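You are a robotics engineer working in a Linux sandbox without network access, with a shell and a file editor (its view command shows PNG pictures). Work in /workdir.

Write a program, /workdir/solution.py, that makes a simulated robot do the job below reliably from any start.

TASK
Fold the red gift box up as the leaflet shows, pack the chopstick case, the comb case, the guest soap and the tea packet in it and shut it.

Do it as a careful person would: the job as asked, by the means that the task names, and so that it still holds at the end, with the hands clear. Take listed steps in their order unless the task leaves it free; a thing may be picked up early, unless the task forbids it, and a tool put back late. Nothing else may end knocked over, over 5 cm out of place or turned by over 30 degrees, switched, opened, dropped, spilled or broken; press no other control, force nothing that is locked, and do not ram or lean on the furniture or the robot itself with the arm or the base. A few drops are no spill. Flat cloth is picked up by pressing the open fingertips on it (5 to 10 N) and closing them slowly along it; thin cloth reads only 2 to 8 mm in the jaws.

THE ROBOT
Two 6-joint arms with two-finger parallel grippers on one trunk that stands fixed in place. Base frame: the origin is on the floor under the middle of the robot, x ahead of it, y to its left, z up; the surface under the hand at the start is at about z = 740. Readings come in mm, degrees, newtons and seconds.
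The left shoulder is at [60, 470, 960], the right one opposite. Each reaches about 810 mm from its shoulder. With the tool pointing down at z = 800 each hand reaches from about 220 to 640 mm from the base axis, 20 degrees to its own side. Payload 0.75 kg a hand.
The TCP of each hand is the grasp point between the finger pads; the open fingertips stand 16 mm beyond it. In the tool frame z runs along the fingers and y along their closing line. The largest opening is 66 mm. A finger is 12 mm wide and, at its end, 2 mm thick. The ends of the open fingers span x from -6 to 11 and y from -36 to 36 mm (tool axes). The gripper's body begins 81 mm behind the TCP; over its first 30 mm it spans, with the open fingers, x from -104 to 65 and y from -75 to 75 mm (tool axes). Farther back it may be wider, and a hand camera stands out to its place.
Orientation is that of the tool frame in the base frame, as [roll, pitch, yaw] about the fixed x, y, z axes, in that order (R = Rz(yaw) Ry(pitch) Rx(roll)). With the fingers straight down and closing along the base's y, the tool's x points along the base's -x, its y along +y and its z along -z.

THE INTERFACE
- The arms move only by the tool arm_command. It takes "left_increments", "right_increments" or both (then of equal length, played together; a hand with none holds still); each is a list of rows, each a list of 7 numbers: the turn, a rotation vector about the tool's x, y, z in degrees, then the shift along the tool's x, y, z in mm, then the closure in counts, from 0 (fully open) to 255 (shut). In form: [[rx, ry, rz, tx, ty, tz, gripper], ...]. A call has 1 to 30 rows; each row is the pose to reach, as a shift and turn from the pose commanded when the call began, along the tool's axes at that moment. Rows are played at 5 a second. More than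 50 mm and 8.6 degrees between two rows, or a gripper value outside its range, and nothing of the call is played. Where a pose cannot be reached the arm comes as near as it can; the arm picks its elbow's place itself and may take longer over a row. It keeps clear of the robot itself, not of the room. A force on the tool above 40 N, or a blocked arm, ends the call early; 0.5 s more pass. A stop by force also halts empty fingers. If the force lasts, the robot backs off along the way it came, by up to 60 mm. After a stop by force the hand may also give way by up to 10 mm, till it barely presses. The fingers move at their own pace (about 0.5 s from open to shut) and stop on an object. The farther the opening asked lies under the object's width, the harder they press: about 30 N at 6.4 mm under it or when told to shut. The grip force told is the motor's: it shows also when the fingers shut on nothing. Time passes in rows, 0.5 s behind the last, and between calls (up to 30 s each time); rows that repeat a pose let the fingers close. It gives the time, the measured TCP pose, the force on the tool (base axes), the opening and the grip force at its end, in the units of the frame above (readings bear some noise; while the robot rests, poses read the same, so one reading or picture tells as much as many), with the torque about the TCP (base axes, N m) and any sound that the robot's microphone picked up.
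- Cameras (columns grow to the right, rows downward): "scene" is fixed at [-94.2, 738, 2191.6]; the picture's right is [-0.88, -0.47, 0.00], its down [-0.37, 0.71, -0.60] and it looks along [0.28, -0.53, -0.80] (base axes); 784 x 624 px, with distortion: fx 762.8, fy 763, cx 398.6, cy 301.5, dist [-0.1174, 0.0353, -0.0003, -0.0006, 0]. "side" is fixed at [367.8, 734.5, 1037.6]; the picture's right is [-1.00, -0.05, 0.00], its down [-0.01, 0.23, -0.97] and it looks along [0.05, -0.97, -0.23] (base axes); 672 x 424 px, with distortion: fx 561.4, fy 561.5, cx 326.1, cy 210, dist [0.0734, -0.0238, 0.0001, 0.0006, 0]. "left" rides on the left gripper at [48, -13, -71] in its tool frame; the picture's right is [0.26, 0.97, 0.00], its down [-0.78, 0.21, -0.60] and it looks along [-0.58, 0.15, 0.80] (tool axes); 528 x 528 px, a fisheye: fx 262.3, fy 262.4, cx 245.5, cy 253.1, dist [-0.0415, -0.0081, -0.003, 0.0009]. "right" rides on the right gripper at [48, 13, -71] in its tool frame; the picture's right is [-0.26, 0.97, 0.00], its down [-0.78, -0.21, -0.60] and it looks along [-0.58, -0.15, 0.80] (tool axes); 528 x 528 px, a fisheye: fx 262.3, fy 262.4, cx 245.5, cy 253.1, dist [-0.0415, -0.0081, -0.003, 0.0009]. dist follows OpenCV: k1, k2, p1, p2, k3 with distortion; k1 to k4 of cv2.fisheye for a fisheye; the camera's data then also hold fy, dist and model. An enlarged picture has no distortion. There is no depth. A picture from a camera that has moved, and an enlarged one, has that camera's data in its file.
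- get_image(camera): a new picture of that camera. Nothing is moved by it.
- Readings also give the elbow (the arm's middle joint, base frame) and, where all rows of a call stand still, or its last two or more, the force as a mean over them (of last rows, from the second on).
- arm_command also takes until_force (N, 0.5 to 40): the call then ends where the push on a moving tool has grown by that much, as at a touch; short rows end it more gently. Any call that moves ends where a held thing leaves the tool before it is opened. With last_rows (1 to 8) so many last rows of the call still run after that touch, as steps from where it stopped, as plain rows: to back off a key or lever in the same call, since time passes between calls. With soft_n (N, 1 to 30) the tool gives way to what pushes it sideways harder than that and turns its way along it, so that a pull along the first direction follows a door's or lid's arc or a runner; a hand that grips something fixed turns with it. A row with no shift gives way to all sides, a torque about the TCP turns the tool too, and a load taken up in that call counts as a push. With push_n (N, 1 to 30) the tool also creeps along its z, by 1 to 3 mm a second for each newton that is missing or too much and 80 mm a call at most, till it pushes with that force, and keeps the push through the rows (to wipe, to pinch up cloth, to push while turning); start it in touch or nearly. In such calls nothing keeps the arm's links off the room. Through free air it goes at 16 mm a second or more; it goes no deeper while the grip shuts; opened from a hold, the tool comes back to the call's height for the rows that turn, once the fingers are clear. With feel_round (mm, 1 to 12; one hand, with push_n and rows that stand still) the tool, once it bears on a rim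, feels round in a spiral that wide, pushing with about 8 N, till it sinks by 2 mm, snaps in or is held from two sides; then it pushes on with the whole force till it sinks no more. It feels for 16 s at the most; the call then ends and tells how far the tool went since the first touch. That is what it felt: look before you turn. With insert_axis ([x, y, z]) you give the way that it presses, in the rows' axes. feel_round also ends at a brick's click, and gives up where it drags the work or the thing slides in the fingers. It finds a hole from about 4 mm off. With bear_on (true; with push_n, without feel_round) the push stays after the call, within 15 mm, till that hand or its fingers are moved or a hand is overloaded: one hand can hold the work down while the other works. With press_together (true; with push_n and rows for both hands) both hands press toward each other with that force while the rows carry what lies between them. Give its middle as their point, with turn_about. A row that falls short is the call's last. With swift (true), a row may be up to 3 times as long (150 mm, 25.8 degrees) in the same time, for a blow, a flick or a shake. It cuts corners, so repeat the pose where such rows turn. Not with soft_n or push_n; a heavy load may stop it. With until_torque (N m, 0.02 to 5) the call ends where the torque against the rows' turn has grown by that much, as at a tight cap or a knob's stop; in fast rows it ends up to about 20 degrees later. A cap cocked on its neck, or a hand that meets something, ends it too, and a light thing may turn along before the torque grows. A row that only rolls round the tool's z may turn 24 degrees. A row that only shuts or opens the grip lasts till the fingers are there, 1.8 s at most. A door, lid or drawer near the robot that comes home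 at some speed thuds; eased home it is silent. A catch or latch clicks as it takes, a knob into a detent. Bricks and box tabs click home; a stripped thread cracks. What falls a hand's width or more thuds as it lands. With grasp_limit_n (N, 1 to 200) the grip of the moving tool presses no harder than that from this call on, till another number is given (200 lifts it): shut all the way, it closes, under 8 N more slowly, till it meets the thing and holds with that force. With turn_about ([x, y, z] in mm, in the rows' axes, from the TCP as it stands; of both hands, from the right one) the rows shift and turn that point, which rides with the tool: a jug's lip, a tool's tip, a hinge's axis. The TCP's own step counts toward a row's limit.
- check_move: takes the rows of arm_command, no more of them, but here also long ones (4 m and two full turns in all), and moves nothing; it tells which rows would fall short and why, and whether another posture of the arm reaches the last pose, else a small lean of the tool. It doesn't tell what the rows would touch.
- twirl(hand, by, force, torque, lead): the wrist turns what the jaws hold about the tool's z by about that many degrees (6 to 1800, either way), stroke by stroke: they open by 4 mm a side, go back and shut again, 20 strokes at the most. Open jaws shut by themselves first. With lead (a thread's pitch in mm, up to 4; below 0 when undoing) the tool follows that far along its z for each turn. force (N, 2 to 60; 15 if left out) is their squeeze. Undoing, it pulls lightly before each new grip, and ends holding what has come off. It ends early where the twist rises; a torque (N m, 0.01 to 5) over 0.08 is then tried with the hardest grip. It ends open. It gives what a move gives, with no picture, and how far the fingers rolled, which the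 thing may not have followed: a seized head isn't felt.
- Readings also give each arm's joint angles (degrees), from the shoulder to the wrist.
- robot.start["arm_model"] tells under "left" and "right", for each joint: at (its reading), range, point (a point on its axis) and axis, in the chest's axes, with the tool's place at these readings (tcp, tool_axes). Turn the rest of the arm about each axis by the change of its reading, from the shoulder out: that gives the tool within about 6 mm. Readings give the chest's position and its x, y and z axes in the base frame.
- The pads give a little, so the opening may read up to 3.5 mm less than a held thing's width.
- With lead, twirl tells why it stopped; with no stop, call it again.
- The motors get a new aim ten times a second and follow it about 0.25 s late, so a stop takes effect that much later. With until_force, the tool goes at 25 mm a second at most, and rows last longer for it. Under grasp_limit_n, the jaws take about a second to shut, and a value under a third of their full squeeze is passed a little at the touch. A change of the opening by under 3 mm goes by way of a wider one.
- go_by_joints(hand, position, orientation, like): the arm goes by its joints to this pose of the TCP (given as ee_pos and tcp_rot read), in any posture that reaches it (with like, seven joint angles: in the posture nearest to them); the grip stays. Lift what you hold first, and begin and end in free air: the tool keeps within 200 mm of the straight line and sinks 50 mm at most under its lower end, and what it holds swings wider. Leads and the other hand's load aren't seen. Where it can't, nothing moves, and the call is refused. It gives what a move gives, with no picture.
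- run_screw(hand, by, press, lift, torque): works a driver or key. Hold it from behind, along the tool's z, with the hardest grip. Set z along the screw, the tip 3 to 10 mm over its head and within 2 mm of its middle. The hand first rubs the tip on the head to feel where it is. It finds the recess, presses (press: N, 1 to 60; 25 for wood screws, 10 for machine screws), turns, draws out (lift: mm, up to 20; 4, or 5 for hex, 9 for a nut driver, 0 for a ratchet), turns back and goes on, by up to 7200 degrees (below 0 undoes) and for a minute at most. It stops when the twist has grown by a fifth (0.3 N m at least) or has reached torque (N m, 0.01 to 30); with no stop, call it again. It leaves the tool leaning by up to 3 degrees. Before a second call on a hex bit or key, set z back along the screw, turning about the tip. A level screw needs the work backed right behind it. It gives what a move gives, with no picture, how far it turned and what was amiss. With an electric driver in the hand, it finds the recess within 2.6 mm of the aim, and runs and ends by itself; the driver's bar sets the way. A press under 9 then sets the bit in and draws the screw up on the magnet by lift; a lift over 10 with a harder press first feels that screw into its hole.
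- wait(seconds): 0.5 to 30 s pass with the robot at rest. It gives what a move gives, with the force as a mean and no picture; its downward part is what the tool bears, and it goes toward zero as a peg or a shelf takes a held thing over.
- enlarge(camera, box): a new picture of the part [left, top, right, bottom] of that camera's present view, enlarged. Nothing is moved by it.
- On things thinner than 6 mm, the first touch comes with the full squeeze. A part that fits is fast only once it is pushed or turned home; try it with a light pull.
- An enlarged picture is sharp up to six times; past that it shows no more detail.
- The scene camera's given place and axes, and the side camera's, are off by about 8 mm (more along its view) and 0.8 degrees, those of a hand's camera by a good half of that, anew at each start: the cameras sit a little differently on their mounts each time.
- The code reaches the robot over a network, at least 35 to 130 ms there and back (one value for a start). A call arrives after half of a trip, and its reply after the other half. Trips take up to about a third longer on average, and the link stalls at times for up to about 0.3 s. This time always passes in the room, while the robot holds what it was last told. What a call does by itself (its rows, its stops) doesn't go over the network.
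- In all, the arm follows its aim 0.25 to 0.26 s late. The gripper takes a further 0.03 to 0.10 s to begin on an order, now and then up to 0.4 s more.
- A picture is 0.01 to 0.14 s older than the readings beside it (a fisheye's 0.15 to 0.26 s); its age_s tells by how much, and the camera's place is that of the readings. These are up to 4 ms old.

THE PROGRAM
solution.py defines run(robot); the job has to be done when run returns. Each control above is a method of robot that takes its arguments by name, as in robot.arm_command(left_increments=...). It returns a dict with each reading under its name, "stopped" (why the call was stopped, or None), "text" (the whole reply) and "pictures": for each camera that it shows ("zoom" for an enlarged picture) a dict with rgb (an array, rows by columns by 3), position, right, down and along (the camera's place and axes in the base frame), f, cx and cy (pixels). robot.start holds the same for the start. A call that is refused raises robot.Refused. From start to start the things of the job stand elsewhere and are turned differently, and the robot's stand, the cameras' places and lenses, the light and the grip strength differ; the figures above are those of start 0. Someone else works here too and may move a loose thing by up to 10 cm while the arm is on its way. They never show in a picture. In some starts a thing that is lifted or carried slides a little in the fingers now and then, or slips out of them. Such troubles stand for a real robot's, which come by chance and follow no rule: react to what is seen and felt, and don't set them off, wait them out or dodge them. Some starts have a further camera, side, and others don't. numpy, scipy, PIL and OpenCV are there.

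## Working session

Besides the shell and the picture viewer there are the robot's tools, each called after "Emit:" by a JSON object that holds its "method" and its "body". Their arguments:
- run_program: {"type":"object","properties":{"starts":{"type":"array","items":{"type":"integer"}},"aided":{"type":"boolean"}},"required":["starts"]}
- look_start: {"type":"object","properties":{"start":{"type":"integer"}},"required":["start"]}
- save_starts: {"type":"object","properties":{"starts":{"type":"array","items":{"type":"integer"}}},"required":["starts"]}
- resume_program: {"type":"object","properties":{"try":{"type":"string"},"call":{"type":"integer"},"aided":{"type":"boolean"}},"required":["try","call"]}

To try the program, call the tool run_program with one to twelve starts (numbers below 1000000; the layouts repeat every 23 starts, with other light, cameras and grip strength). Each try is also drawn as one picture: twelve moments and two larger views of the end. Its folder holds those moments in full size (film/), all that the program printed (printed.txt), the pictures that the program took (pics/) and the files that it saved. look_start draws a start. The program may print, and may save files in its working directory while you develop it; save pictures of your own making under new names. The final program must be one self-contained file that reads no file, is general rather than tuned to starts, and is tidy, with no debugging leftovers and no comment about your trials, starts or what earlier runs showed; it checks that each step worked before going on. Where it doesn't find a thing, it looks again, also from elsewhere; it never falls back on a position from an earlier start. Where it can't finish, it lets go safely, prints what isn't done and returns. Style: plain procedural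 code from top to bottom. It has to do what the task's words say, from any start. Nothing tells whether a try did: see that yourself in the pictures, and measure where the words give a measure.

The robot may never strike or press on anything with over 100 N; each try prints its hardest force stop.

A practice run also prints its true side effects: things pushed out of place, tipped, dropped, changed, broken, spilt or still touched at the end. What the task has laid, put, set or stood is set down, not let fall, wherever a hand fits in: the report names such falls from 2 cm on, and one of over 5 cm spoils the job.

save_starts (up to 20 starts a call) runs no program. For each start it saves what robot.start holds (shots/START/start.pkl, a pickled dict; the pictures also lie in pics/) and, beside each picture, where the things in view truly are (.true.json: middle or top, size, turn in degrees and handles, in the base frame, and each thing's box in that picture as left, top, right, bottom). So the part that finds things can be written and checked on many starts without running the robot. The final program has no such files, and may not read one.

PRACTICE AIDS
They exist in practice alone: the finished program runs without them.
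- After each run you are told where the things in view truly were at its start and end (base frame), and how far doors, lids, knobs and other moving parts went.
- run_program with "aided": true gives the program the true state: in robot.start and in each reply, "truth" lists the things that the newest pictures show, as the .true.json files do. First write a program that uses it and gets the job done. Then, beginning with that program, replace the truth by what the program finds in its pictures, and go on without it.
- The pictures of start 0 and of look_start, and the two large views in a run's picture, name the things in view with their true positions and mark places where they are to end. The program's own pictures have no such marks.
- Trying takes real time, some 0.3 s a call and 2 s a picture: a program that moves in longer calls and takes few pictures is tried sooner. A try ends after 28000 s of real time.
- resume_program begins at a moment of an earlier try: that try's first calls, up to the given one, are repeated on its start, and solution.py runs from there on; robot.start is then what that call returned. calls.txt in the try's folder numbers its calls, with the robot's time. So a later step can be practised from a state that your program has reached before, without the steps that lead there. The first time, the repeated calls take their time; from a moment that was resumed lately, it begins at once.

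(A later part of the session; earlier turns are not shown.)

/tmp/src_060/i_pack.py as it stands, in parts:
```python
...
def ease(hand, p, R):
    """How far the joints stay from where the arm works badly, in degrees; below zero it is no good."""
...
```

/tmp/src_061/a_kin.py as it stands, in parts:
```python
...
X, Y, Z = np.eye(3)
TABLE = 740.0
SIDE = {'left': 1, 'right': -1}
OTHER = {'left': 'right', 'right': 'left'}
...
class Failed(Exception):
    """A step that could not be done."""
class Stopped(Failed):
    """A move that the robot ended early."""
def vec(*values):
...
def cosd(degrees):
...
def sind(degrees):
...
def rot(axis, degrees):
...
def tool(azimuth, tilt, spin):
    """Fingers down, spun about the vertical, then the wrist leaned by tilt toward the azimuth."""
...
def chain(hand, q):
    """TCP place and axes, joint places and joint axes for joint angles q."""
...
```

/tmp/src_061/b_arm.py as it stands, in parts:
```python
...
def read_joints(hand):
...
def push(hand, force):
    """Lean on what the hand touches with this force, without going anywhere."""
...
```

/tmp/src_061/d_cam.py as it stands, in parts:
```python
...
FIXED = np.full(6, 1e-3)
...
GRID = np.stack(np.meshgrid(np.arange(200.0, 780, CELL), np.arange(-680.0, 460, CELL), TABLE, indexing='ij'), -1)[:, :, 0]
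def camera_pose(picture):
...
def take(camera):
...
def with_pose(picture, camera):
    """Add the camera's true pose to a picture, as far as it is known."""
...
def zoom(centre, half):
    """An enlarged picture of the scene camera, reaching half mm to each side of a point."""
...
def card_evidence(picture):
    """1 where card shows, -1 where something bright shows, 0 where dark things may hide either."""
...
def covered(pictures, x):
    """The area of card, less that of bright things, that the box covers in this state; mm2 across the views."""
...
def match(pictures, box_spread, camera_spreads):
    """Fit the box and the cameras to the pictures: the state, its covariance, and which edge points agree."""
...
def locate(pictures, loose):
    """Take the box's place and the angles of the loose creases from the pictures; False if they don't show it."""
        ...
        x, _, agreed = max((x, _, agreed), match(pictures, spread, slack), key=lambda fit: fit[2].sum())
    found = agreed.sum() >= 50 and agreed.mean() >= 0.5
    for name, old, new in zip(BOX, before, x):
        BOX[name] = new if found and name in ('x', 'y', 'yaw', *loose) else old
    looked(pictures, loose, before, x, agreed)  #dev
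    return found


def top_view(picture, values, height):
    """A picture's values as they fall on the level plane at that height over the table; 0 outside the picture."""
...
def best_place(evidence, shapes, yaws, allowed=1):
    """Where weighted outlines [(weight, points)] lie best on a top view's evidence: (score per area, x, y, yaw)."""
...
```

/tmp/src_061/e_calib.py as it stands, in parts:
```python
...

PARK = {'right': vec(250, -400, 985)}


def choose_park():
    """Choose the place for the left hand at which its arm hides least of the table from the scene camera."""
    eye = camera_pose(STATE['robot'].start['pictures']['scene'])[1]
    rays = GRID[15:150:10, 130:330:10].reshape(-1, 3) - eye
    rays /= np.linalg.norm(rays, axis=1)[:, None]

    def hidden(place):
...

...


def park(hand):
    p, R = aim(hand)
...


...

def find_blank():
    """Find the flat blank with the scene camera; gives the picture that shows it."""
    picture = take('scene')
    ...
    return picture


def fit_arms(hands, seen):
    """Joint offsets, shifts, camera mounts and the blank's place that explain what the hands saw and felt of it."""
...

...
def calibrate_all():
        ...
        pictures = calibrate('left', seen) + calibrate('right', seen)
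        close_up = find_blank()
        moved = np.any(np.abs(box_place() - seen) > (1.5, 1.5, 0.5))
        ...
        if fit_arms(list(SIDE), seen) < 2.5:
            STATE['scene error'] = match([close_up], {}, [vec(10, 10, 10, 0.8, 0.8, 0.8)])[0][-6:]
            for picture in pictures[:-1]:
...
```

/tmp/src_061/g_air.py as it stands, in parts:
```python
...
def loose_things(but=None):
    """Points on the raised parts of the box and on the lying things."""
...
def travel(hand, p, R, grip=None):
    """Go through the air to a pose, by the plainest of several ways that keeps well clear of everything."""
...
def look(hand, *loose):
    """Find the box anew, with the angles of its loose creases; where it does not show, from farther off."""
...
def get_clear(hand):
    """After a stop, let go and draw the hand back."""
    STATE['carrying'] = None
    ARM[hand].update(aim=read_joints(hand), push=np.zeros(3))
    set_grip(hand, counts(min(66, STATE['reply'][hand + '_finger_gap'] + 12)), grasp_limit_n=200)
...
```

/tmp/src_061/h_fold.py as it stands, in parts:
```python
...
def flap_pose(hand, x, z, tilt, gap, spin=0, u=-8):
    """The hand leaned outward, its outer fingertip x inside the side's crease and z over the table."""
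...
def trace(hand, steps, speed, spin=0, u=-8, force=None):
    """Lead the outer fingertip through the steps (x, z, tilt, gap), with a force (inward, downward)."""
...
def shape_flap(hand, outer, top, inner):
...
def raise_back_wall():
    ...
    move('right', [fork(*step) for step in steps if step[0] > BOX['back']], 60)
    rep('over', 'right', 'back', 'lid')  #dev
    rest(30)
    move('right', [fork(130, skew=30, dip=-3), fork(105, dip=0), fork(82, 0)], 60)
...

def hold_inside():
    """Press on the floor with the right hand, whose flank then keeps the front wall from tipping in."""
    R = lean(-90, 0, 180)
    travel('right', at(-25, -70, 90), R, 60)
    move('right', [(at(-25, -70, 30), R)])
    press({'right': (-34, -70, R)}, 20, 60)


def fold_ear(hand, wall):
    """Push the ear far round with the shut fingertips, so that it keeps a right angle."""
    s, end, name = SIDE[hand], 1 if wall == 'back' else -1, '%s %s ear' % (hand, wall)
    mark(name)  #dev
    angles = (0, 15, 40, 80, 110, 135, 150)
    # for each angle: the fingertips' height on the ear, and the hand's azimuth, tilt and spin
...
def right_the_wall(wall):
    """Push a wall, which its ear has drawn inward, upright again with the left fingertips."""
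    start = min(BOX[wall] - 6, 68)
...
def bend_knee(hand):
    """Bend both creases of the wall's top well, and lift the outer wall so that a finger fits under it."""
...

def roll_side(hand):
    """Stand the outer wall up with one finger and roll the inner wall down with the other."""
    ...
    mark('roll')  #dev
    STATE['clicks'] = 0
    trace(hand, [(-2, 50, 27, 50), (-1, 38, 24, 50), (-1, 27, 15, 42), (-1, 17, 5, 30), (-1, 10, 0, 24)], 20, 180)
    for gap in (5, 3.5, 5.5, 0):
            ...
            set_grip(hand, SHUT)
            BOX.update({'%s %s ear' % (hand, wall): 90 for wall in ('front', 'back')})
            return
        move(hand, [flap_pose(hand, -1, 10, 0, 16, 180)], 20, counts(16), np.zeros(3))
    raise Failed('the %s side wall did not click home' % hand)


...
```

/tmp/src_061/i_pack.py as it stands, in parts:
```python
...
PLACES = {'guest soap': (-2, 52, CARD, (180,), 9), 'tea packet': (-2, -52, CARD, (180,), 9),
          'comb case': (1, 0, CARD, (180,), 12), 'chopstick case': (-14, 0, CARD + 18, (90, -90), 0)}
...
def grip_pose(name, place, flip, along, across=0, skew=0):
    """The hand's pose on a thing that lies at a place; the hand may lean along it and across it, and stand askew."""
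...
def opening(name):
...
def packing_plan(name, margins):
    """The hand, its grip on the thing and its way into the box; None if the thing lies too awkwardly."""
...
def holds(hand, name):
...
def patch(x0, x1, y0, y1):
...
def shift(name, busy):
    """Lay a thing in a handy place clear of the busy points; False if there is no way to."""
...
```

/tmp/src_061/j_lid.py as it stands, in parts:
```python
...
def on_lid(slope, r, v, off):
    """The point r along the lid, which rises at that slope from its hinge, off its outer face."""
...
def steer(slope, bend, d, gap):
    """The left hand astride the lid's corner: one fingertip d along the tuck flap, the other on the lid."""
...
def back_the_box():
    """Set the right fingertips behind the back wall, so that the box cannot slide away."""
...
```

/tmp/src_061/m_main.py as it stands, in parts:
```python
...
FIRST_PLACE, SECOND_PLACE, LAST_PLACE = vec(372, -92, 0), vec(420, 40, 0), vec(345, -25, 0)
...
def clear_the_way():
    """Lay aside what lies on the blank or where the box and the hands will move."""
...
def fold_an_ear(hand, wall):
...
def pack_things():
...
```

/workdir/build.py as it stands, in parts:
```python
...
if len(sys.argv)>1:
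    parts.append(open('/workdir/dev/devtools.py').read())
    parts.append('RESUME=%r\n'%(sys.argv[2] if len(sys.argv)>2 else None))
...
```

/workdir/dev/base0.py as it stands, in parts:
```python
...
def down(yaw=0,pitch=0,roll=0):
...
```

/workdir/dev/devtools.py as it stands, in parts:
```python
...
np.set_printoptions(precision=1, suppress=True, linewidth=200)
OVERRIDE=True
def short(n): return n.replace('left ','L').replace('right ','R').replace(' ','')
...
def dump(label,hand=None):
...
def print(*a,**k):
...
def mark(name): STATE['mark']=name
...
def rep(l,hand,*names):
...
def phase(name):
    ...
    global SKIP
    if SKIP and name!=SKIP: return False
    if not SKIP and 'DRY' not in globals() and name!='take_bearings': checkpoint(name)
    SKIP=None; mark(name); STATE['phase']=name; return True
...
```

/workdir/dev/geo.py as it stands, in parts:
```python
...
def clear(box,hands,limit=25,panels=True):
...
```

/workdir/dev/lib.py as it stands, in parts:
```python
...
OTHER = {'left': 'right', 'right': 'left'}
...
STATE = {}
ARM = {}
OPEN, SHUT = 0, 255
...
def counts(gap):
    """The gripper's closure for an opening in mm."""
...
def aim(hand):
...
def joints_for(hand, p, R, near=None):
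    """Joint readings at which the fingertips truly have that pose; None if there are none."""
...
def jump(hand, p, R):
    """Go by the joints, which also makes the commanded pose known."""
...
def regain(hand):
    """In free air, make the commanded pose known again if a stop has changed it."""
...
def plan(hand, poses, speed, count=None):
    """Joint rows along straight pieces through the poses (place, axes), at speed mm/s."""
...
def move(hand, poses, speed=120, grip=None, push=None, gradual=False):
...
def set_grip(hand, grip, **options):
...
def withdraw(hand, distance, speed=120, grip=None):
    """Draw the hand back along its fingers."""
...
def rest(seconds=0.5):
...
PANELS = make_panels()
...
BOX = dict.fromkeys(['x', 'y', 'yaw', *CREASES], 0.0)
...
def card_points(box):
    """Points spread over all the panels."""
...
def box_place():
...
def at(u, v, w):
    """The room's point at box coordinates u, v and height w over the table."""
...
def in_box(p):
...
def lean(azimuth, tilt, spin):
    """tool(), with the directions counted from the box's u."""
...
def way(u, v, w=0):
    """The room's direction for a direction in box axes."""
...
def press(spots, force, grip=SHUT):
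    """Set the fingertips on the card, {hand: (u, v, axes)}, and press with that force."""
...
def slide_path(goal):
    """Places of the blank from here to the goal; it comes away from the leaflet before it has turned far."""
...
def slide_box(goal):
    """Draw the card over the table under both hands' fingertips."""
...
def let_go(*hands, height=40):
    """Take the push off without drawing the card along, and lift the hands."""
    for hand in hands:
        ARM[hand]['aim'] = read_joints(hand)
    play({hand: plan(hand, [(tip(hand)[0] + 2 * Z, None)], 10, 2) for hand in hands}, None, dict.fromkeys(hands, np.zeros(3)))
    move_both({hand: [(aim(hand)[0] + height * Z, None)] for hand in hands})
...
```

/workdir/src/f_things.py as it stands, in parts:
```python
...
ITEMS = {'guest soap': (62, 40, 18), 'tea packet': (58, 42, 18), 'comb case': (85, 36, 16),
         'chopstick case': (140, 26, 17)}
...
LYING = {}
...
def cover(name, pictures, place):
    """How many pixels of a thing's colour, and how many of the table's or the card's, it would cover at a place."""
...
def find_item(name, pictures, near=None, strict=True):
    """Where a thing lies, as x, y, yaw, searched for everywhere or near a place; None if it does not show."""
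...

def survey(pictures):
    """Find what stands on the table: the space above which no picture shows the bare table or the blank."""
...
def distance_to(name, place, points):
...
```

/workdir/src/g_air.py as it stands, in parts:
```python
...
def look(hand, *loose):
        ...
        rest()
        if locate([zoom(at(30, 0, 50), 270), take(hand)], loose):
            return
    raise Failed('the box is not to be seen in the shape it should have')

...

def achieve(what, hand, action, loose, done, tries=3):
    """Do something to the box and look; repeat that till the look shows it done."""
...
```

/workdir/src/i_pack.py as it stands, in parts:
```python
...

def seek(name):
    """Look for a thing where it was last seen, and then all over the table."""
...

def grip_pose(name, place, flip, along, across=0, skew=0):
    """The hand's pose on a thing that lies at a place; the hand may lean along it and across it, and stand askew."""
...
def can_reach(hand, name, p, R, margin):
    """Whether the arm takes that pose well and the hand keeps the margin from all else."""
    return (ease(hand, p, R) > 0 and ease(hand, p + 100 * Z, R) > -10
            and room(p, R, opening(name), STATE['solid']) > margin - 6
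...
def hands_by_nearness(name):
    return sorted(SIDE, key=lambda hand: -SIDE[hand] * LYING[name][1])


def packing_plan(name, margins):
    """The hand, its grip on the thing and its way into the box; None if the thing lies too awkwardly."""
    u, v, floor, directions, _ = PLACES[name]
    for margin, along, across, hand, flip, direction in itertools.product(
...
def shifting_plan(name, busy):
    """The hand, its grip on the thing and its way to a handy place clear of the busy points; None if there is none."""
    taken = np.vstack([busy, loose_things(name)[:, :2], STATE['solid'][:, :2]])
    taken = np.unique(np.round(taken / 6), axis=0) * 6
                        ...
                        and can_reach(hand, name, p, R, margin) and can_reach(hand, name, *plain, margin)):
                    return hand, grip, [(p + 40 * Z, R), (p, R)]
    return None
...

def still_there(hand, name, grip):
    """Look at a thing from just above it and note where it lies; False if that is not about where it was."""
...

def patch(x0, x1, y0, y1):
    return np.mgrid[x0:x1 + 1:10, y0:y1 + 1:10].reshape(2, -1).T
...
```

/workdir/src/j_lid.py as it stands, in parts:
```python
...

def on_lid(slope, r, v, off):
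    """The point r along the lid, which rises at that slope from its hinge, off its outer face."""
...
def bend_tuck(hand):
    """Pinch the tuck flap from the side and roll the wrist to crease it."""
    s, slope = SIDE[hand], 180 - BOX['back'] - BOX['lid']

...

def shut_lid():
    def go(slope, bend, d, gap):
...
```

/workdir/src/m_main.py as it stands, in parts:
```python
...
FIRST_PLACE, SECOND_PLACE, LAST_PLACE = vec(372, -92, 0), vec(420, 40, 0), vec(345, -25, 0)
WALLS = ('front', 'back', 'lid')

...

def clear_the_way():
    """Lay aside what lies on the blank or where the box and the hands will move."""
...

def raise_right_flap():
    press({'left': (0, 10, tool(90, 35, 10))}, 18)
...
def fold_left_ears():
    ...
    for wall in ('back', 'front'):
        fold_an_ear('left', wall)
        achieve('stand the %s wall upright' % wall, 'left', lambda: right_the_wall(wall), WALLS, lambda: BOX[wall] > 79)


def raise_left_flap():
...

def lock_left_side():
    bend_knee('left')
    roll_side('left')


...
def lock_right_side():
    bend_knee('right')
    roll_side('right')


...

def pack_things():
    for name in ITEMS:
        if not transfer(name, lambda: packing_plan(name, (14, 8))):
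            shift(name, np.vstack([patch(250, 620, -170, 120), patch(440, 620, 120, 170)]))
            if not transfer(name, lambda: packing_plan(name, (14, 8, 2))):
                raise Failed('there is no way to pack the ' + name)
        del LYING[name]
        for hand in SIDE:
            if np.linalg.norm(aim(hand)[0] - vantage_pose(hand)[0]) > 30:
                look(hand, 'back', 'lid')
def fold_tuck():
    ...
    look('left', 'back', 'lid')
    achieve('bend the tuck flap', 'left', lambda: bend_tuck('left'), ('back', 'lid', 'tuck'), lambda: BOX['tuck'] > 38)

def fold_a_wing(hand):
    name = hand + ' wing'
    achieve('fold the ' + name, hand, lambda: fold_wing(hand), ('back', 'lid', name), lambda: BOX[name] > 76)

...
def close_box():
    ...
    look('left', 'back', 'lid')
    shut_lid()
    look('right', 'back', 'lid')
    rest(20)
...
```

```bash
cd /workdir; python3 - <<'E'
def sub(p,old,new,count=1):
    s=open(p).read(); assert old in s,(p,old); open(p,'w').write(s.replace(old,new) if count==0 else s.replace(old,new,count))
def between(p,a,b,new):
    s=open(p).read(); i=s.index(a); j=s.index(b,i) if b else len(s); open(p,'w').write(s[:i]+new+s[j:])

# ---- calibration
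between('src/e_calib.py','def choose_park','def park(','''def left_parks():
    """Places for the left hand, first those at which its arm hides least of the table from the scene camera."""
    eye = camera_pose(STATE['robot'].start['pictures']['scene'])[1]
    rays = GRID[15:150:10, 130:330:10].reshape(-1, 3) - eye
    rays /= np.linalg.norm(rays, axis=1)[:, None]

    def hidden(place):
        joints = chain('left', joints_for('left', place, tool(0, 0, 0)))[2]
        arm = np.linspace(joints, np.vstack([joints[1:], place]), 6).reshape(-1, 1, 3) - eye
        return (np.linalg.norm(np.cross(arm, rays), axis=2).min(0) < 65).sum()

    return sorted((vec(x, y, 985) for x, y in ((280, 420), (480, 480), (400, 830), (240, 860))), key=hidden)


''')
between('src/e_calib.py','def find_blank','def fit_arms','''def find_blank(slack):
    """Find the flat blank with the scene camera, which may be off by the slack; gives the picture that shows it."""
    for place in left_parks():
        if place is not PARK.get('left') and not np.array_equal(place, PARK.get('left')):
            PARK['left'] = place
            jump('left', place, tool(0, 0, 0))
        picture = take('scene')
        evidence = top_view(picture, card_evidence(picture), 0)
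        BOX.update(zip(BOX, best_place(evidence, [(1, p[3]) for p in PANELS.values()], range(-180, 180, 8))[1:]))
        picture = zoom(at(70, 0, 0), 270)
        x, _, agreed = match([picture], dict(x=20, y=20, yaw=4), [slack])
        if agreed.sum() > 150:
            BOX.update(zip(BOX, x))
            STATE['scene error'] += x[-6:]
            return with_pose(picture, 'scene')
    raise Failed('the flat box is not to be seen')


'''.replace("place is not PARK.get('left') and ",""))
sub('src/e_calib.py',"        find_blank()\n","        find_blank(SCENE_SLACK)\n")
sub('src/e_calib.py',"close_up = find_blank()","close_up = find_blank(FIXED)")
sub('src/e_calib.py',"STATE['scene error'] = match([close_up], {}, [vec(10, 10, 10, 0.8, 0.8, 0.8)])[0][-6:]","STATE['scene error'] += match([close_up], {}, [SCENE_SLACK])[0][-6:]")
sub('src/e_calib.py',"PARK = {'right': vec(250, -400, 985)}\n","PARK = {'right': vec(250, -400, 985)}\nSCENE_SLACK = vec(10, 10, 10, 0.8, 0.8, 0.8)\n")

# ---- cameras
sub('src/d_cam.py','''    found = agreed.sum() >= 50 and agreed.mean() >= 0.5
''','''    found = agreed.sum() >= 50 and agreed.mean() >= 0.5
    for k in map(list(BOX).index, loose):
        expected = np.r_[x[:k], before[k], x[k + 1:]]
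        if covered(pictures, expected) > covered(pictures, x) + 150:
            x = expected
''')

# ---- things
sub('src/f_things.py','def survey(','''def note_moves(pictures):
    """Where the pictures show the bare table in a thing's place, find where it has got to."""
    for name, place in LYING.items():
        own, table, _ = cover(name, pictures, place)
        found = find_item(name, pictures, place, strict=False) if table > own + 300 else None
        if found is not None:
            LYING[name] = found


def survey(''')
sub('src/g_air.py','''        if locate([zoom(at(30, 0, 50), 270), take(hand)], loose):
            return
''','''        pictures = [zoom(at(30, 0, 50), 270), take(hand)]
        if locate(pictures, loose):
            note_moves(pictures)
            return
''')
between('src/g_air.py','def achieve',None,'')
s=open('src/g_air.py').read().rstrip('\n')+'\n'; open('src/g_air.py','w').write(s)

# ---- folding
sub('src/h_fold.py','''def hold_inside():
    """Press on the floor with the right hand, whose flank then keeps the front wall from tipping in."""
    R = lean(-90, 0, 180)
    travel('right', at(-25, -70, 90), R, 60)
    move('right', [(at(-25, -70, 30), R)])
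    press({'right': (-34, -70, R)}, 20, 60)
''','''def hold_inside():
    """Press on the floor with the right hand, whose flank then keeps the front wall from tipping in."""
    R = lean(-90, 0, 180)
    travel('right', at(-25, -70, 90), R, 60)
    move('right', [(at(-25, -70, 30), R)])
    press({'right': (-34, -70, R)}, 20, 60)


def free_front_wall():
    """Press on the floor farther in, so that the front wall can stand quite upright."""
    let_go('right', height=12)
    press({'right': (-22, -70, lean(-90, 0, 180))}, 20, 60)
''')
sub('src/h_fold.py','"""Push a wall, which its ear has drawn inward, upright again with the left fingertips."""','"""Push a wall, which has given way while its ear was folded, upright again with the left fingertips."""')
between('src/h_fold.py','def roll_side',"    STATE['clicks'] = 0",'''def behind_outer(angle):
    """The step that has the fingertip behind the outer wall at that angle."""
    radius, tilt = np.interp(angle, (50, 78), (53, 48)), np.interp(angle, (50, 78), (27, 33))
    return -radius * cosd(angle) - sind(angle), radius * sind(angle) - cosd(angle), tilt, 66


def straddle(hand):
    """Bring the open jaws down over a side wall that stands half up."""
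    x, z, _, gap = behind_outer(BOX[hand + ' outer'] - 8)
    p, R = flap_pose(hand, x, z - 4, 16, gap, 180)
    travel(hand, p - 70 * R[:, 2], R, OPEN)
    move(hand, [(p, R)], 40)


def roll_side(hand):
    """Stand the outer wall up with one finger and roll the inner wall down with the other, till its tabs click."""
    mark('under')  #dev
    start = BOX[hand + ' outer']
    if start < 28:
        trace(hand, [(-70, 12, 20, 66), (-55, 13, 22, 66)], 50, 180)
    for angle in (35, 50, 65, 78, 89):
        if angle > min(start, 88):
            shape_flap(hand, angle, 72, 10); mark('outer')  #dev
            trace(hand, [behind_outer(angle)], 40, 180)
    shape_flap(hand, 90, 90, 90)
    mark('roll')  #dev
''')
sub('src/h_fold.py',"[(-2, 50, 27, 50), (-1, 38, 24, 50),","[(-2, 46, 32, 52), (-1, 37, 25, 50),")
sub('src/h_fold.py','''for wall in ('front', 'back')})
            return
''','''for wall in ('front', 'back')})
            return True
''')
sub('src/h_fold.py',"    raise Failed('the %s side wall did not click home' % hand)\n","    return False\n")

# ---- packing
between('src/i_pack.py','def seek','def grip_pose','''def nearest_hand(place):
    return 'left' if place[1] > -60 else 'right'


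def free_hands():
    """The hands that are not holding the box down."""
    return [hand for hand in SIDE if not ARM[hand]['push'].any()]


def seek(name):
    """Look for a thing where it was last seen, and then all over the table."""
    spots = [LYING.pop(name)[:2]] if name in LYING else []
    for spot in spots + [box_place()[:2], *vec((360, 200), (540, 130), (360, -400), (540, -400), (540, -200))]:
        hand, pictures = nearest_hand(spot), []
        if hand not in free_hands():
            continue
        for back in (50, 170):
            travel(hand, vec(np.clip(spot[0] - back, 250, 480), spot[1], TABLE + 240), tool(0, 0, 0), OPEN)
            regain(hand)
            rest()
            pictures.append(take(hand))
            place = find_item(name, pictures + [take('scene')], spot)
            if place is not None:
                LYING[name] = place
                STATE['solid'] = STATE['solid'][distance_to(name, place, STATE['solid']) > 12]
                return
    raise Failed('the %s is not to be seen' % name)


''')
sub('src/i_pack.py',"return (ease(hand, p, R) > 0 and ease","return (ease(hand, p, R) > min(0, (margin - 8) / 1.5) and ease")
sub('src/i_pack.py',"sorted(SIDE, key=lambda hand: -SIDE[hand] * LYING[name][1])\n","""sorted(free_hands(), key=lambda hand: -SIDE[hand] * LYING[name][1])


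def in_tray(name):
    return np.all(np.abs(in_box(np.r_[LYING[name][:2], TABLE])[:2]) < (50, 95))
""")
sub('src/i_pack.py',"taken = np.vstack([busy, loose_things(name)[:, :2], STATE['solid'][:, :2]])","taken = np.vstack([busy, patch(TABLE_EDGE, TABLE_EDGE, -600, 400), loose_things(name)[:, :2], STATE['solid'][:, :2]])")
sub('src/a_kin.py',"TABLE = 740.0\n","TABLE, TABLE_EDGE = 740.0, 212\n")
between('src/i_pack.py','def still_there','def patch','''def look_down(hand, name):
    """Look at a thing from just above it and note where it lies; gives how far that is from where it was taken to be."""
    before = LYING[name]
    regain(hand)
    rest()
    place = find_item(name, [take(hand)], before, strict=False)
    if place is None:
        seek(name)
        return np.inf
    place[2] = before[2] + (place[2] - before[2] + 90) % 180 - 90
    LYING[name] = place
    return np.abs(place - before).max()


def pick_up(hand, name, p, R):
    move(hand, [(p + 35 * Z, R)], grip=counts(opening(name)))
    move(hand, [(p, R)], 40)
    set_grip(hand, SHUT, grasp_limit_n=20)
    rep('took', hand)  #dev
    if not holds(hand, name):
        raise Stopped('the jaws did not close on it')
    STATE['carrying'] = name
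    move(hand, [(p + 30 * Z, R)], 40)


def put_down(hand, name, way_in):
    """Set the carried thing down at the end of the way in, and come back out."""
    travel(hand, *way_in[0])
    p, R = way_in[-1]
    move(hand, way_in[1:-1] + [(p - 15 * R[:, 2], R)], 80)
    if not holds(hand, name):
        raise Stopped('it slipped out of the jaws')
    move(hand, [(p - 4 * Z, R)], 20)
    rep('down', hand)  #dev
    STATE['carrying'] = None
    set_grip(hand, counts(ITEMS[name][1] + 6), grasp_limit_n=200)
    spin = np.degrees(np.arctan2(-R[0, 1], R[1, 1]))
    LYING[name] = vec(*p[:2], spin) - PLACES[name][4] * vec(cosd(spin), sind(spin), 0)
    move(hand, way_in[-2::-1], 100)
    set_grip(hand, OPEN)


def transfer(name, make_plan):
    """Move a thing as planned, starting over where it has been moved or has slipped; False if there is no plan."""
    for _ in range(7):
        planned = make_plan()
        print('  plan', name, LYING[name], planned and (planned[:2], planned[2][-1][0]))  #dev
        mark(name)  #dev
        if planned is None:
            return False
        hand, grip, way_in = planned
        p, R = grip_pose(name, LYING[name], *grip)
        travel(hand, p + 100 * Z, R, OPEN)
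        if look_down(hand, name) > 12:
            continue
        p, R = grip_pose(name, LYING[name], *grip)
        try:
            pick_up(hand, name, p, R)
            put_down(hand, name, way_in)
        except Failed as trouble:
            print('trouble with the %s: %s' % (name, trouble))
            if STATE['carrying'] and holds(hand, name):
                withdraw(hand, 30, 60)
                put_down(hand, name, [(p + 40 * Z, R), (p, R)])
            get_clear(hand)
            seek(name)
            continue
        if look_down(hand, name) < 40:
            return True
    raise Failed('the %s does not stay in the hand' % name)


''')
sub('src/i_pack.py',"return hand, grip, [(p + 40 * Z, R), (p, R)]","return hand, grip, [(p + 80 * Z, R), (p + 40 * Z, R), (p, R)]")
sub('src/i_pack.py','''None if the thing lies too awkwardly."""
''','''None if the thing is in or lies too awkwardly."""
    if in_tray(name):
        return None
''')

# ---- lid
between('src/j_lid.py','def shut_lid',None,'''def lid_slope():
    return 180 - BOX['back'] - BOX['lid']


def lead_lid_in():
    """Bring the lid down with the tuck flap bent under it, till that is behind the front wall."""
    start = lid_slope()

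    def go(slope, bend, d, gap):
        slope = min(slope, start)
        BOX.update(lid=180 - BOX['back'] - slope, tuck=bend)
        mark('steer %d' % slope)  #dev
        force = (bend > 50) * way(1.2 * cosd(slope), 0, -3.5)
        move('left', [steer(slope, bend, d, gap)], 30, counts(gap), force, True)
        rep('steer %d %d' % (slope, bend), 'left', 'lid', 'tuck', 'left wing', 'right wing', 'back', 'front')  #dev

    p, R = steer(start, 46, 38, 66)
    travel('left', p + way(10, 130, 30), R, OPEN)
    move('left', [(p + way(12, 30, 14), R), (p + way(8, 0, 8), R)])
    for step in ((start, 46, 38, 66), (82, 58, 38, 66), (74, 74, 37, 62), (66, 88, 36, 58), (60, 98, 35, 54)):
        go(*step)
    back_the_box()
    rep('backed','right')  #dev
    for step in ((50, 105, 34, 50), (40, 107, 33, 50), (30, 107, 33, 50), (18, 105, 32, 50)):
        go(*step)
        sabotage('lid %d' % step[0])  #dev
    dump('entered')  #dev


def shut_lid():
    """Lead the lid in, unless it is in already, and press it home with one fingertip."""
    def on_top(slope, forward, gap):
        p = on_lid(slope, 68, 8, 2) - gap / 2 * way(cosd(forward), 0, sind(forward))
        return p, rot(way(0, -1), forward) @ lean(90, 12, -90)

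    if lid_slope() > 22:
        lead_lid_in()
    else:
        back_the_box()
        p, R = on_top(20, 13, 58)
        travel('left', p + 40 * Z, R, counts(58))
    for slope, forward, gap in ((13, 13, 58), (7, 2, 66), (-1, -6, 66)):
        BOX.update(lid=180 - BOX['back'] - slope, tuck=85)
        mark('press')  #dev
        move('left', [on_top(slope, forward, gap)], 20, counts(gap), -5 * Z, True)
        rep('press %d' % slope, 'left', 'lid', 'tuck', 'left wing', 'right wing', 'back', 'front')  #dev
    rest(20)
    dump('pressed')  #dev
    move('left', [(aim('left')[0] + 60 * Z, None)], 30, push=0 * Z)
    withdraw('right', 60)
    look('right', 'back', 'lid')
    rest(20)
''')
s=open('src/j_lid.py').read()
s=s.replace('''def lid_slope():
    return 180 - BOX['back'] - BOX['lid']


''','').replace("def on_lid(","def lid_slope():\n    return 180 - BOX['back'] - BOX['lid']\n\n\ndef on_lid(",1).replace("s, slope = SIDE[hand], 180 - BOX['back'] - BOX['lid']","s, slope = SIDE[hand], lid_slope()")
open('src/j_lid.py','w').write(s)

# ---- main
p='src/m_main.py'
sub(p,"WALLS = ('front', 'back', 'lid')","WALLS = ('front', 'back')")
sub(p,"""    choose_park()
    for hand in SIDE:
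        jump(hand, PARK[hand], tool(0, 0, 0))
""","""    PARK['left'] = left_parks()[0]
    for hand in SIDE:
        jump(hand, PARK[hand], tool(0, 0, 0))
""")
between(p,'def clear_the_way','def raise_right_flap','''def clear_the_way(margin=12):
    """Lay aside what lies on the blank or where the box and the hands will move, as far as a free hand can."""
    swept = [card_points({**BOX, **dict(zip(BOX, place))})[:, :2] for place in slide_path(FIRST_PLACE)]
    busy = np.vstack([*swept, patch(350, 480, 110, 170), patch(345, 395, -355, -305), patch(450, 460, -390, -320),
                      patch(250, 260, -285, -265)])
    roomy = np.vstack([busy, patch(250, 350, 60, 120), patch(480, 620, 60, 170)])
    for name in reversed(ITEMS):
        if name in LYING and nearest_hand(LYING[name]) in free_hands():
            for points in (roomy, busy)[margin < 12:]:
                if distance_to(name, LYING[name], points).min() > margin or shift(name, points):
                    break


def attempt(what, hand, action):
    """Run an action and give its result; if the robot stops it, get the hand clear."""
    try:
        return action()
    except Stopped as stop:
        print('stopped while trying to %s: %s' % (what, stop))
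        get_clear(hand)
        return None


def achieve(what, hand, action, loose, done, tries=3):
    """Do something to the box and look; repeat that till the look shows it done."""
    for _ in range(tries):
        clear_the_way(2)
        attempt(what, hand, action)
        look(hand, *loose)
        if done():
            return
        print('NOT DONE', what)  #dev
    raise Failed('could not ' + what)


def place_blank():
    for slack in (1, 1, 1, 1.4, 2):
        look('right')
        if np.all(np.abs(box_place() - FIRST_PLACE) < slack * vec(4, 7, 2.5)):
            return
        clear_the_way(2)
        slide_box(FIRST_PLACE)
    raise Failed('the blank does not slide into place')


''')
sub(p,"""        fold_an_ear('left', wall)
""","""        fold_an_ear('left', wall)
        if wall == 'front':
            free_front_wall()
""")
sub(p,"""def lock_left_side():
    bend_knee('left')
    roll_side('left')
""","""def lock_side(hand):
    \"\"\"Roll a side wall in over the ears till it clicks; the hand is left holding it.\"\"\"
    def roll():
        if BOX[hand + ' outer'] < 10:
            bend_knee(hand)
        else:
            straddle(hand)
        return roll_side(hand)

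    for _ in range(3):
        clear_the_way(2)
        if attempt('lock the %s side' % hand, hand, roll):
            return
        print('NOT DONE lock', hand)  #dev
        set_grip(hand, OPEN)
        withdraw(hand, 60, 60)
        shape_flap(hand, min(BOX[hand + ' outer'], 55), 70, 20)
        look(hand, *[hand + part for part in (' outer', ' top', ' inner')])
    raise Failed('the %s side wall does not click home' % hand)


def lock_left_side():
    lock_side('left')
""")
sub(p,"""    bend_knee('right')
    roll_side('right')
""","""    lock_side('right')
""")
between(p,'def pack_things','        del LYING','''def pack_things():
    for name in ITEMS:
        transfer(name, lambda: packing_plan(name, (14, 8)))
        if not in_tray(name):
            shift(name, np.vstack([patch(250, 620, -170, 120), patch(440, 620, 120, 170)]))
            transfer(name, lambda: packing_plan(name, (14, 8, 2)))
        if not in_tray(name):
            raise Failed('there is no way to pack the ' + name)
''')
between(p,"    shut_lid()\n","JOB =","""    achieve('shut the lid', 'left', shut_lid, ('back', 'lid'), lambda: lid_slope() < 7)


""")
s=open(p).read().replace("'back', 'lid')\n","'back')\n").replace("('back', 'lid', 'tuck')","('back', 'tuck')").replace("('back', 'lid', name)","('back', name)")
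open(p,'w').write(s)
open('dev/devtools.py','a').write('''SABOTAGE=set()
def sabotage(k):
    if k in SABOTAGE: SABOTAGE.remove(k); raise Stopped('sabotage '+k)
''')
sub('dev/devtools.py','OVERRIDE=True','OVERRIDE=False')
E
python3 build.py dev/y2.py; cat dry.py; grep -n "'lid'" src/m_main.py
```

```text
"""Dry run of solution.py against a kinematics-only stand-in: crashes, reach, clearances. usage: dry.py start [panels]"""
import sys,os,pickle,runpy,json,glob,numpy as np
from scipy.spatial.transform import Rotation as Rot
sys.path.insert(0,'/workdir/dev'); import geo,cv2
os.makedirs('/tmp/dry',exist_ok=True); os.chdir('/tmp/dry')
G=runpy.run_path('/workdir/solution.py'); G=G['run'].__globals__
start=int(sys.argv[1]) if len(sys.argv)>1 else 11
class Fake:
    class Refused(Exception): pass
    def __init__(s):
        s.start=pickle.load(open(f'/workdir/shots/{start}/start.pkl','rb')); s.t=0; s.last=dict(s.start)
        s.start['truth']=json.load(open(f'/workdir/shots/{start}/pics/000_scene.true.json'))['things']
    def reply(s,dt):
        s.t+=dt; r=dict(s.last,clock=s.t,text='',stopped=None,truth=[])
        for h,a in G['ARM'].items():
            q=a['aim']; p,R=G['chain'](h,q)[:2]; k=-G['SIDE'][h]
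            r[h+'_ee_pos']=p.tolist(); r[h+'_tcp_rot']=Rot.from_matrix(R).as_euler('xyz',degrees=True).tolist()
            j=q*[k,1,1,k,1,k]; r[h+'_joint angles']=[j[0],j[1],0,*j[2:]]; r[h+'_finger_gap']=G['ITEMS'][G['STATE']['carrying']][1] if G['STATE']['carrying'] else 66*(1-a['grip']/255)
        return r
    def arm_command(s,**k):
        for h in ('left','right'):
            rows=k.get(h+'_increments')
            if rows:
                n=len(rows); assert n<=30; a=np.vstack([np.zeros(7),rows])
                assert np.linalg.norm(np.diff(a[:,3:6],axis=0),axis=1).max()<50
        return s.reply(n*0.2+0.6)
    def wait(s,seconds): return s.reply(seconds)
    def go_by_joints(s,hand,position,orientation,like=None):
        G['ARM'][hand]['aim']=G['solve_joints'](hand,np.array(position),Rot.from_euler('xyz',orientation,degrees=True).as_matrix(),np.array([0,0,90,0,60,0]))
        return s.reply(2.4)
    def get_image(s,camera): s.t+=2; return dict(text='',pictures={camera:dict(s.start['pictures'][camera])})
    def enlarge(s,camera,box): s.t+=2; return dict(text='',pictures={'zoom':dict(s.start['pictures'][camera])})
f=Fake(); WORST={}; JR={}; SH=[]
play=G['play']
def hands_now(qs): return {h:(*G['tip_at'](h,qs[h]),66*(1-G['ARM'][h]['grip']/255)) for h in qs}
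KEEP=np.zeros((640,1280),np.uint8)
def sweep(m):
    if 'k' not in sys.argv[2:] or m in ('','take_bearings','place_blank') or m in G['ITEMS'] or m=='pack': return
    for n in geo.names:
        if n in geo.FIX or n=='leaflet': continue
        R,t=geo.POSE[n]; P=geo.G[n]@R.T+t; lim=740+24
        lo,hi=P[P[:,2]<lim],P[P[:,2]>=lim]
        if not len(lo): continue
        pts=[*lo]+[a+(b-a)*(lim-a[2])/(b[2]-a[2]) for a in lo for b in hi]
        px=np.int32([[640-p[1],800-p[0]] for p in pts]); cv2.fillConvexPoly(KEEP,cv2.convexHull(px),255)
def checked(rows,grips=None,*a,**k):
    ARM=G['ARM']; m=G['STATE'].get('mark','')
    for h,g in (grips or {}).items(): ARM[h]['grip']=g
    last={h:ARM[h]['aim'] for h in ARM}
    N=max(len(r) for r in rows.values())
    for i in range(N):
        if G['STATE'].get('blend'): n,a0,a1=G['STATE']['blend']; G['BOX'][n]=a0+(a1-a0)*(i+1)/N
        qs={h:(rows[h][min(i,len(rows[h])-1)] if h in rows else ARM[h]['aim']) for h in ARM}
        for key,d in geo.clear(G['BOX'],hands_now(qs),20).items():
            if key[0][1:] in ('fp','fm') and (key[1]=='table' or key[1] in G['PANELS']) and ('f' not in sys.argv[2:] or {'L':'left','R':'right'}[key[0][0]] not in rows): continue
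            if key[1] in G['PANELS'] and d>5: continue
            w=WORST.setdefault(m,{}); w[key]=min(w.get(key,99),d)
        sweep(m)
        for h in rows:
            JR.setdefault(m,{}).setdefault(h,[]).append(np.r_[qs[h],np.abs(qs[h]-last[h]).max()])
        last=qs
    return play(rows,grips,*a,**k)
G['play']=checked
def snap(label,*a,**k):
    im=geo.draw(G['BOX'],hands_now({h:G['ARM'][h]['aim'] for h in G['ARM']}),views=((180,90),(-90,0),(180,0)),scale=0.7,size=(270,260)); cv2.putText(im,str(label),(5,18),0,.6,(0,0,0),1); SH.append(im)
for n in ('truth','checkpoint','rep','repf','calibrated'): G[n]=lambda *a,**k:None
G['snap']=snap
G['take']=G['zoom']=lambda *c:None
G['locate']=lambda *a:True
TH={t['name']:t for t in f.start['truth']}
for fn in glob.glob(f'/workdir/shots/{start}/pics/*.true.json'): TH.update({t['name']:t for t in json.load(open(fn))['things']})
def cal():
    b=TH['red gift box']; G['BOX'].update(x=b['centre'][0],y=b['centre'][1],yaw=b['yaw']+90); return [None]*23
G['calibrate_all']=cal
G['find_item']=lambda n,p,near=None: G['LYING'][n].copy() if n in G['LYING'] else np.array([*TH[n]['centre'][:2],TH[n]['yaw']],float)
def survey(p):
    dy=50*(max(TH[n]['centre'][1] for n in G['ITEMS'] if n in TH)>255)
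    P=[(x+r*np.cos(a),295+dy+r*np.sin(a),z) for x in (325,415) for r in (20,) for a in np.arange(0,6.28,.4) for z in range(748,830,12)]
    P+=[(x,y+dy,z) for x in range(518,568,12) for y in range(214,406,6) for z in range(748,892,12)]
    P+=[(655+(z-740)*0.3,y,z) for y in range(-290,200,8) for z in range(748,970,12)]+[(x,-625,z) for x in range(236,780,8) for z in range(748,970,12)]
    G['STATE']['solid']=np.array(P,float)
    if dy:
        for n in ('post1','post2','board'): geo.put(n,np.eye(3),np.array([0,dy,0.]))
G['survey']=survey
G['holds']=lambda *a:True
tr=G['transfer']
def transfer(name,mp):
    def m():
        r=mp(); print('   plan',G['STATE']['phase'],name,G['LYING'][name],r and (r[:2],r[2][-1][0])) if not r or G['STATE']['phase']!='pack_things' or r[1]!=(0,0,0) and r[1]!=(180,0,0) else 0; return r
    return tr(name,m)
G['transfer']=transfer
if 'p' in sys.argv[2:]:
    def jumpto(): G['BOX'].update(x=345,y=-25,yaw=0,front=85,back=85,**{h+' '+n:90 for h in G['SIDE'] for n in ('outer','top','inner','front ear','back ear')})
    def place1(): G['slide_box'](G['FIRST_PLACE']); [G['look'](h) for h in G['SIDE']]; jumpto(); [G['look'](h) for h in G['SIDE']]
    G['JOB']=(G['take_bearings'],G['clear_the_way'],place1,G['pack_things'])
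G['DRY']=True
try: G['run'](f); import time; print('dry ok, time',round(f.t),'cpu',round(time.process_time()))
finally:
    for m in JR:
        if 'p' in sys.argv[2:] and not any(d<2 and b not in G['PANELS'] and b!='table' for (a,b),d in WORST.get(m,{}).items()): continue
        print(m,' '.join('%s/%s:%.0f'%(a,b.replace(' ',''),d) for (a,b),d in WORST.get(m,{}).items()),end='')
        for h,q in JR[m].items():
            q=np.array(q); w=[t for t,c in (('SH %d'%q[:,1].max(),q[:,1].max()>60),('ELBOW %d'%q[:,2].min(),q[:,2].min()<40),('PITCH %d'%q[:,4].min(),q[:,4].min()<27),('PITCH %d'%q[:,4].max(),q[:,4].max()>118),('SPIN %d'%np.abs(q[:,5]).max(),np.abs(q[:,5]).max()>160),('ROLL %d'%np.abs(q[:,3]).max(),np.abs(q[:,3]).max()>150),('STEP %d'%q[:,6].max(),q[:,6].max()>13)) if c]
            if w: print('  !!',h,*w,end='')
        print()
    if 'k' in sys.argv[2:]: cv2.imwrite('/workdir/pics/keep.png',KEEP)
    if SH:
        if len(SH)%2: SH.append(SH[0]*0)
        cv2.imwrite('/workdir/pics/g.png',np.vstack([np.hstack(SH[i:i+2]) for i in range(0,len(SH),2)]))
195:    achieve('shut the lid', 'left', shut_lid, ('back', 'lid'), lambda: lid_slope() < 7)
```

```bash
cd /workdir; python3 - <<'E'
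exec(open('/dev/stdin').read()) if False else None
def sub(p,old,new):
    s=open(p).read(); assert old in s,(p,old); open(p,'w').write(s.replace(old,new,1))
sub('src/b_arm.py','''        for hand in SIDE:
            ARM[hand].update(aim=read_joints(hand), heading=np.zeros(6), push=np.zeros(3))
        raise Stopped(reason)''','''        for hand in commands:
            ARM[hand].update(aim=read_joints(hand), heading=np.zeros(6), push=np.zeros(3))
        raise Stopped(reason)''')
sub('src/g_air.py','''    """After a stop, let go and draw the hand back."""
    STATE['carrying'] = None
''','''    """After a stop, let go and draw the hand back, while the other takes up its hold again."""
    STATE['carrying'] = None
    if ARM[OTHER[hand]]['push'].any():
        push(OTHER[hand], ARM[OTHER[hand]]['push'])
''')
sub('src/m_main.py','''def attempt(what, hand, action):
    """Run an action and give its result; if the robot stops it, get the hand clear."""''','''def attempt(what, action, *hands):
    """Run an action and give its result; if the robot stops it, get the hands clear."""''')
sub('src/m_main.py','''        get_clear(hand)
        return None''','''        for hand in hands:
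            get_clear(hand)
        return None''')
sub('src/m_main.py','attempt(what, hand, action)\n','attempt(what, action, hand)\n')
sub('src/m_main.py',"attempt('lock the %s side' % hand, hand, roll)","attempt('lock the %s side' % hand, roll, hand)")
sub('src/m_main.py',"        slide_box(FIRST_PLACE)\n","        attempt('slide the blank', lambda: slide_box(FIRST_PLACE), *SIDE)\n")
sub('src/m_main.py',"min(BOX[hand + ' outer'], 55)","min(BOX[hand + ' outer'], 50)")
sub('dry.py',"G['find_item']=lambda n,p,near=None:","G['note_moves']=lambda p:None\nG['find_item']=lambda n,p,near=None,strict=True:")
E
python3 build.py dev/y2.py; python3 dry.py 11 f 2>&1 | grep -v "^$" | cut -c1-230 | grep -E "outer|roll|under|dry ok|Error|File|left front|fold_left_ears"; for s in $(seq 0 22); do python3 dry.py $s p 2>&1 | grep -E "None|Failed|Error|dry ok|^[a-z]" | cut -c1-150 | tr '\n' ';'; echo " <- $s"; done
cat >> dev/q5.py <<'E'
print('alarms',[(r[0],r[1],r[3],round(r[6])) for r in R if r[9][1]>r[9][0]+300])
E
python3 dev/q5.py | tail -1
```

```text
dry ok, time 964 cpu 18
place_blank Lfp/table:1 Lfm/table:1 Rfm/table:1 Rfp/table:1 Lfp/leftouter:-1 Lfm/leftouter:-0 Rfp/rightouter:-1 Rfm/rightouter:-1 Rfp/rightbackear:-1 Rfm/rightbackear:-1 Rfp/rightwing:-0 Rfm/rightwing:-0
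raise_right_flap Lfp/table:1 Lfm/table:2 Lfp/base:-1 Lfm/base:0 Rfp/table:1 Rfm/table:-2 Rfp/righttop:-0 Rfp/rightouter:0 Rfp/rightinner:3 Rfm/rightinner:-4
crease back Rfp/table:19 Rfp/rightinner:-5 Rfm/table:19 Rfm/rightinner:-2 Lfp/table:0 Lfp/base:0 Lfm/table:2 Lfm/base:2 Lfp/back:-1 Lfp/lid:3 Lfm/back:0 Lfm/lid:4 Lfp/leftouter:2 Lfp/lefttop:-1 Lfp/leftinner:-1 Lfm/leftouter:3 Lfm
fold_left_ears Rfp/table:1 Rfm/table:8 Rfp/front:1 Rfp/rightfrontear:2 Rfp/base:-1 Rfp/rightouter:3 Rfm/base:-1 Rfm/front:1 Lfp/table:1 Lfp/leftouter:2 Lfp/lefttop:-0 Lfp/leftinner:0 Lfm/table:3 Lfm/leftouter:4 Lfm/lefttop:1 Lfm/l
left front ear Lfp/table:16 Lfm/table:15 Lfish/plate:17 Lfp/leftfrontear:-11 Lfm/leftfrontear:-15 Rfp/table:1 Rfp/base:-1 Rfp/front:2 Rfp/rightfrontear:2 Rfp/rightouter:3 Rfm/table:1 Rfm/base:-1 Rfm/front:2 Lfp/front:-4 Lfm/front:
raise_left_flap Lfp/table:-2 Lfm/table:1 Lfm/lefttop:-0 Lfm/leftouter:0 Lfm/leftinner:3 Lfp/leftinner:-4
under Lfm/table:11 Lfp/leftfrontear:-1 Lfm/leftouter:2 Lfm/lefttop:2 Lfm/leftinner:3 Rfp/table:12 Rfm/rightfrontear:-1 Rfp/rightouter:2 Rfp/righttop:2 Rfp/rightinner:3
outer Lfm/table:18 Lfm/leftouter:-1 Lfm/lefttop:-1 Lfm/leftinner:2 Lfp/leftinner:-4 Lfm/leftfrontear:2 Rfp/table:18 Rfp/rightouter:-1 Rfp/righttop:-1 Rfm/rightinner:-4 Rfp/rightfrontear:2  !! right SPIN 168
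roll Lfm/leftfrontear:-8 Lfm/leftouter:-8 Lfm/lefttop:-7 Lfm/leftinner:-3 Lfm/leftbackear:-1 Lrail/Rrail:8 Lfm/table:10 Lfp/table:10 Lfp/leftinner:-5 Lfp/lefttop:-4 Lfp/leftfrontear:-1 Lfp/leftbackear:0 Lfp/leftouter:0 Rfp/rightfr
fold_right_ears Rfp/table:2 Rfp/base:0 Rfm/table:2 Rfm/base:0 Lrail/Rrail:18 Rfp/rightouter:4 Lfp/table:10 Lfp/front:-12 Lfm/table:10 Lfm/front:-12 Lfm/leftfrontear:-11 Lfm/leftouter:-11 Lfm/lefttop:-12 Lfm/leftinner:-8 Lfm/leftba
fold_tuck Rfp/rightfrontear:-1 Rfp/rightouter:-3 Rfp/righttop:-2 Rfp/rightinner:2 Rfm/rightfrontear:-0 Rfm/rightouter:2 Rfm/righttop:-2 Rfm/rightinner:-3 Lfp/tuck:-1 Lfm/tuck:-1 Lfp/leftwing:-9
fold_right_wing Lfish/leftwing:3 Lfp/leftfrontear:-0 Lfp/leftouter:2 Lfp/lefttop:-2 Lfp/leftinner:-3 Lfm/leftfrontear:-1 Lfm/leftouter:-3 Lfm/lefttop:-2 Lfm/leftinner:2 Rfp/rightwing:-21 Rfm/rightwing:-34
dry ok, time 228 cpu 7; <- 0
   plan pack_things guest soap [341. 293. 175.] None;dry ok, time 201 cpu 5; <- 1
dry ok, time 221 cpu 6; <- 2
dry ok, time 196 cpu 6; <- 3
dry ok, time 203 cpu 6; <- 4
dry ok, time 199 cpu 6; <- 5
dry ok, time 210 cpu 8; <- 6
dry ok, time 219 cpu 7; <- 7
   plan pack_things tea packet [ 682. -351. -167.] None;dry ok, time 271 cpu 8; <- 8
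dry ok, time 210 cpu 8; <- 9
   plan pack_things chopstick case [326. 253.   1.] None;dry ok, time 225 cpu 7;chopstick case Lfp/post1:0 Lfp/post2:15 Lrail/post2:5 Lrail/plate:11 Lrail/lid:3; <- 10
dry ok, time 206 cpu 8; <- 11
   plan pack_things chopstick case [ 331.  254. -126.] None;dry ok, time 211 cpu 5; <- 12
dry ok, time 223 cpu 9; <- 13
dry ok, time 186 cpu 4; <- 14
   plan clear_the_way guest soap [584. 107. -59.] None;   plan pack_things guest soap [584. 107. -59.] None;dry ok, time 234 cpu 17; <- 15
dry ok, time 216 cpu 6; <- 16
dry ok, time 209 cpu 6; <- 17
   plan pack_things chopstick case [388. 246.   0.] None;dry ok, time 213 cpu 5; <- 18
dry ok, time 242 cpu 7; <- 19
dry ok, time 257 cpu 10; <- 20
   plan pack_things guest soap [333. 262.  -5.] None;dry ok, time 214 cpu 6; <- 21
dry ok, time 186 cpu 5; <- 22
alarms [('061_start71', 316, 'chopstick case', 54), ('061_start71', 359, 'chopstick case', 54), ('061_start71', 365, 'chopstick case', 54), ('061_start71', 375, 'chopstick case', 54), ('061_start71', 386, 'chopstick case', 54), ('061_start78', 225, 'tea packet', 64), ('061_start78', 238, 'tea packet', 64), ('061_start78', 250, 'tea packet', 64), ('061_start78', 268, 'tea packet', 64), ('061_start78', 279, 'tea packet', 64), ('061_start78', 287, 'tea packet', 64), ('061_start78', 312, 'tea packet', 64)]
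```

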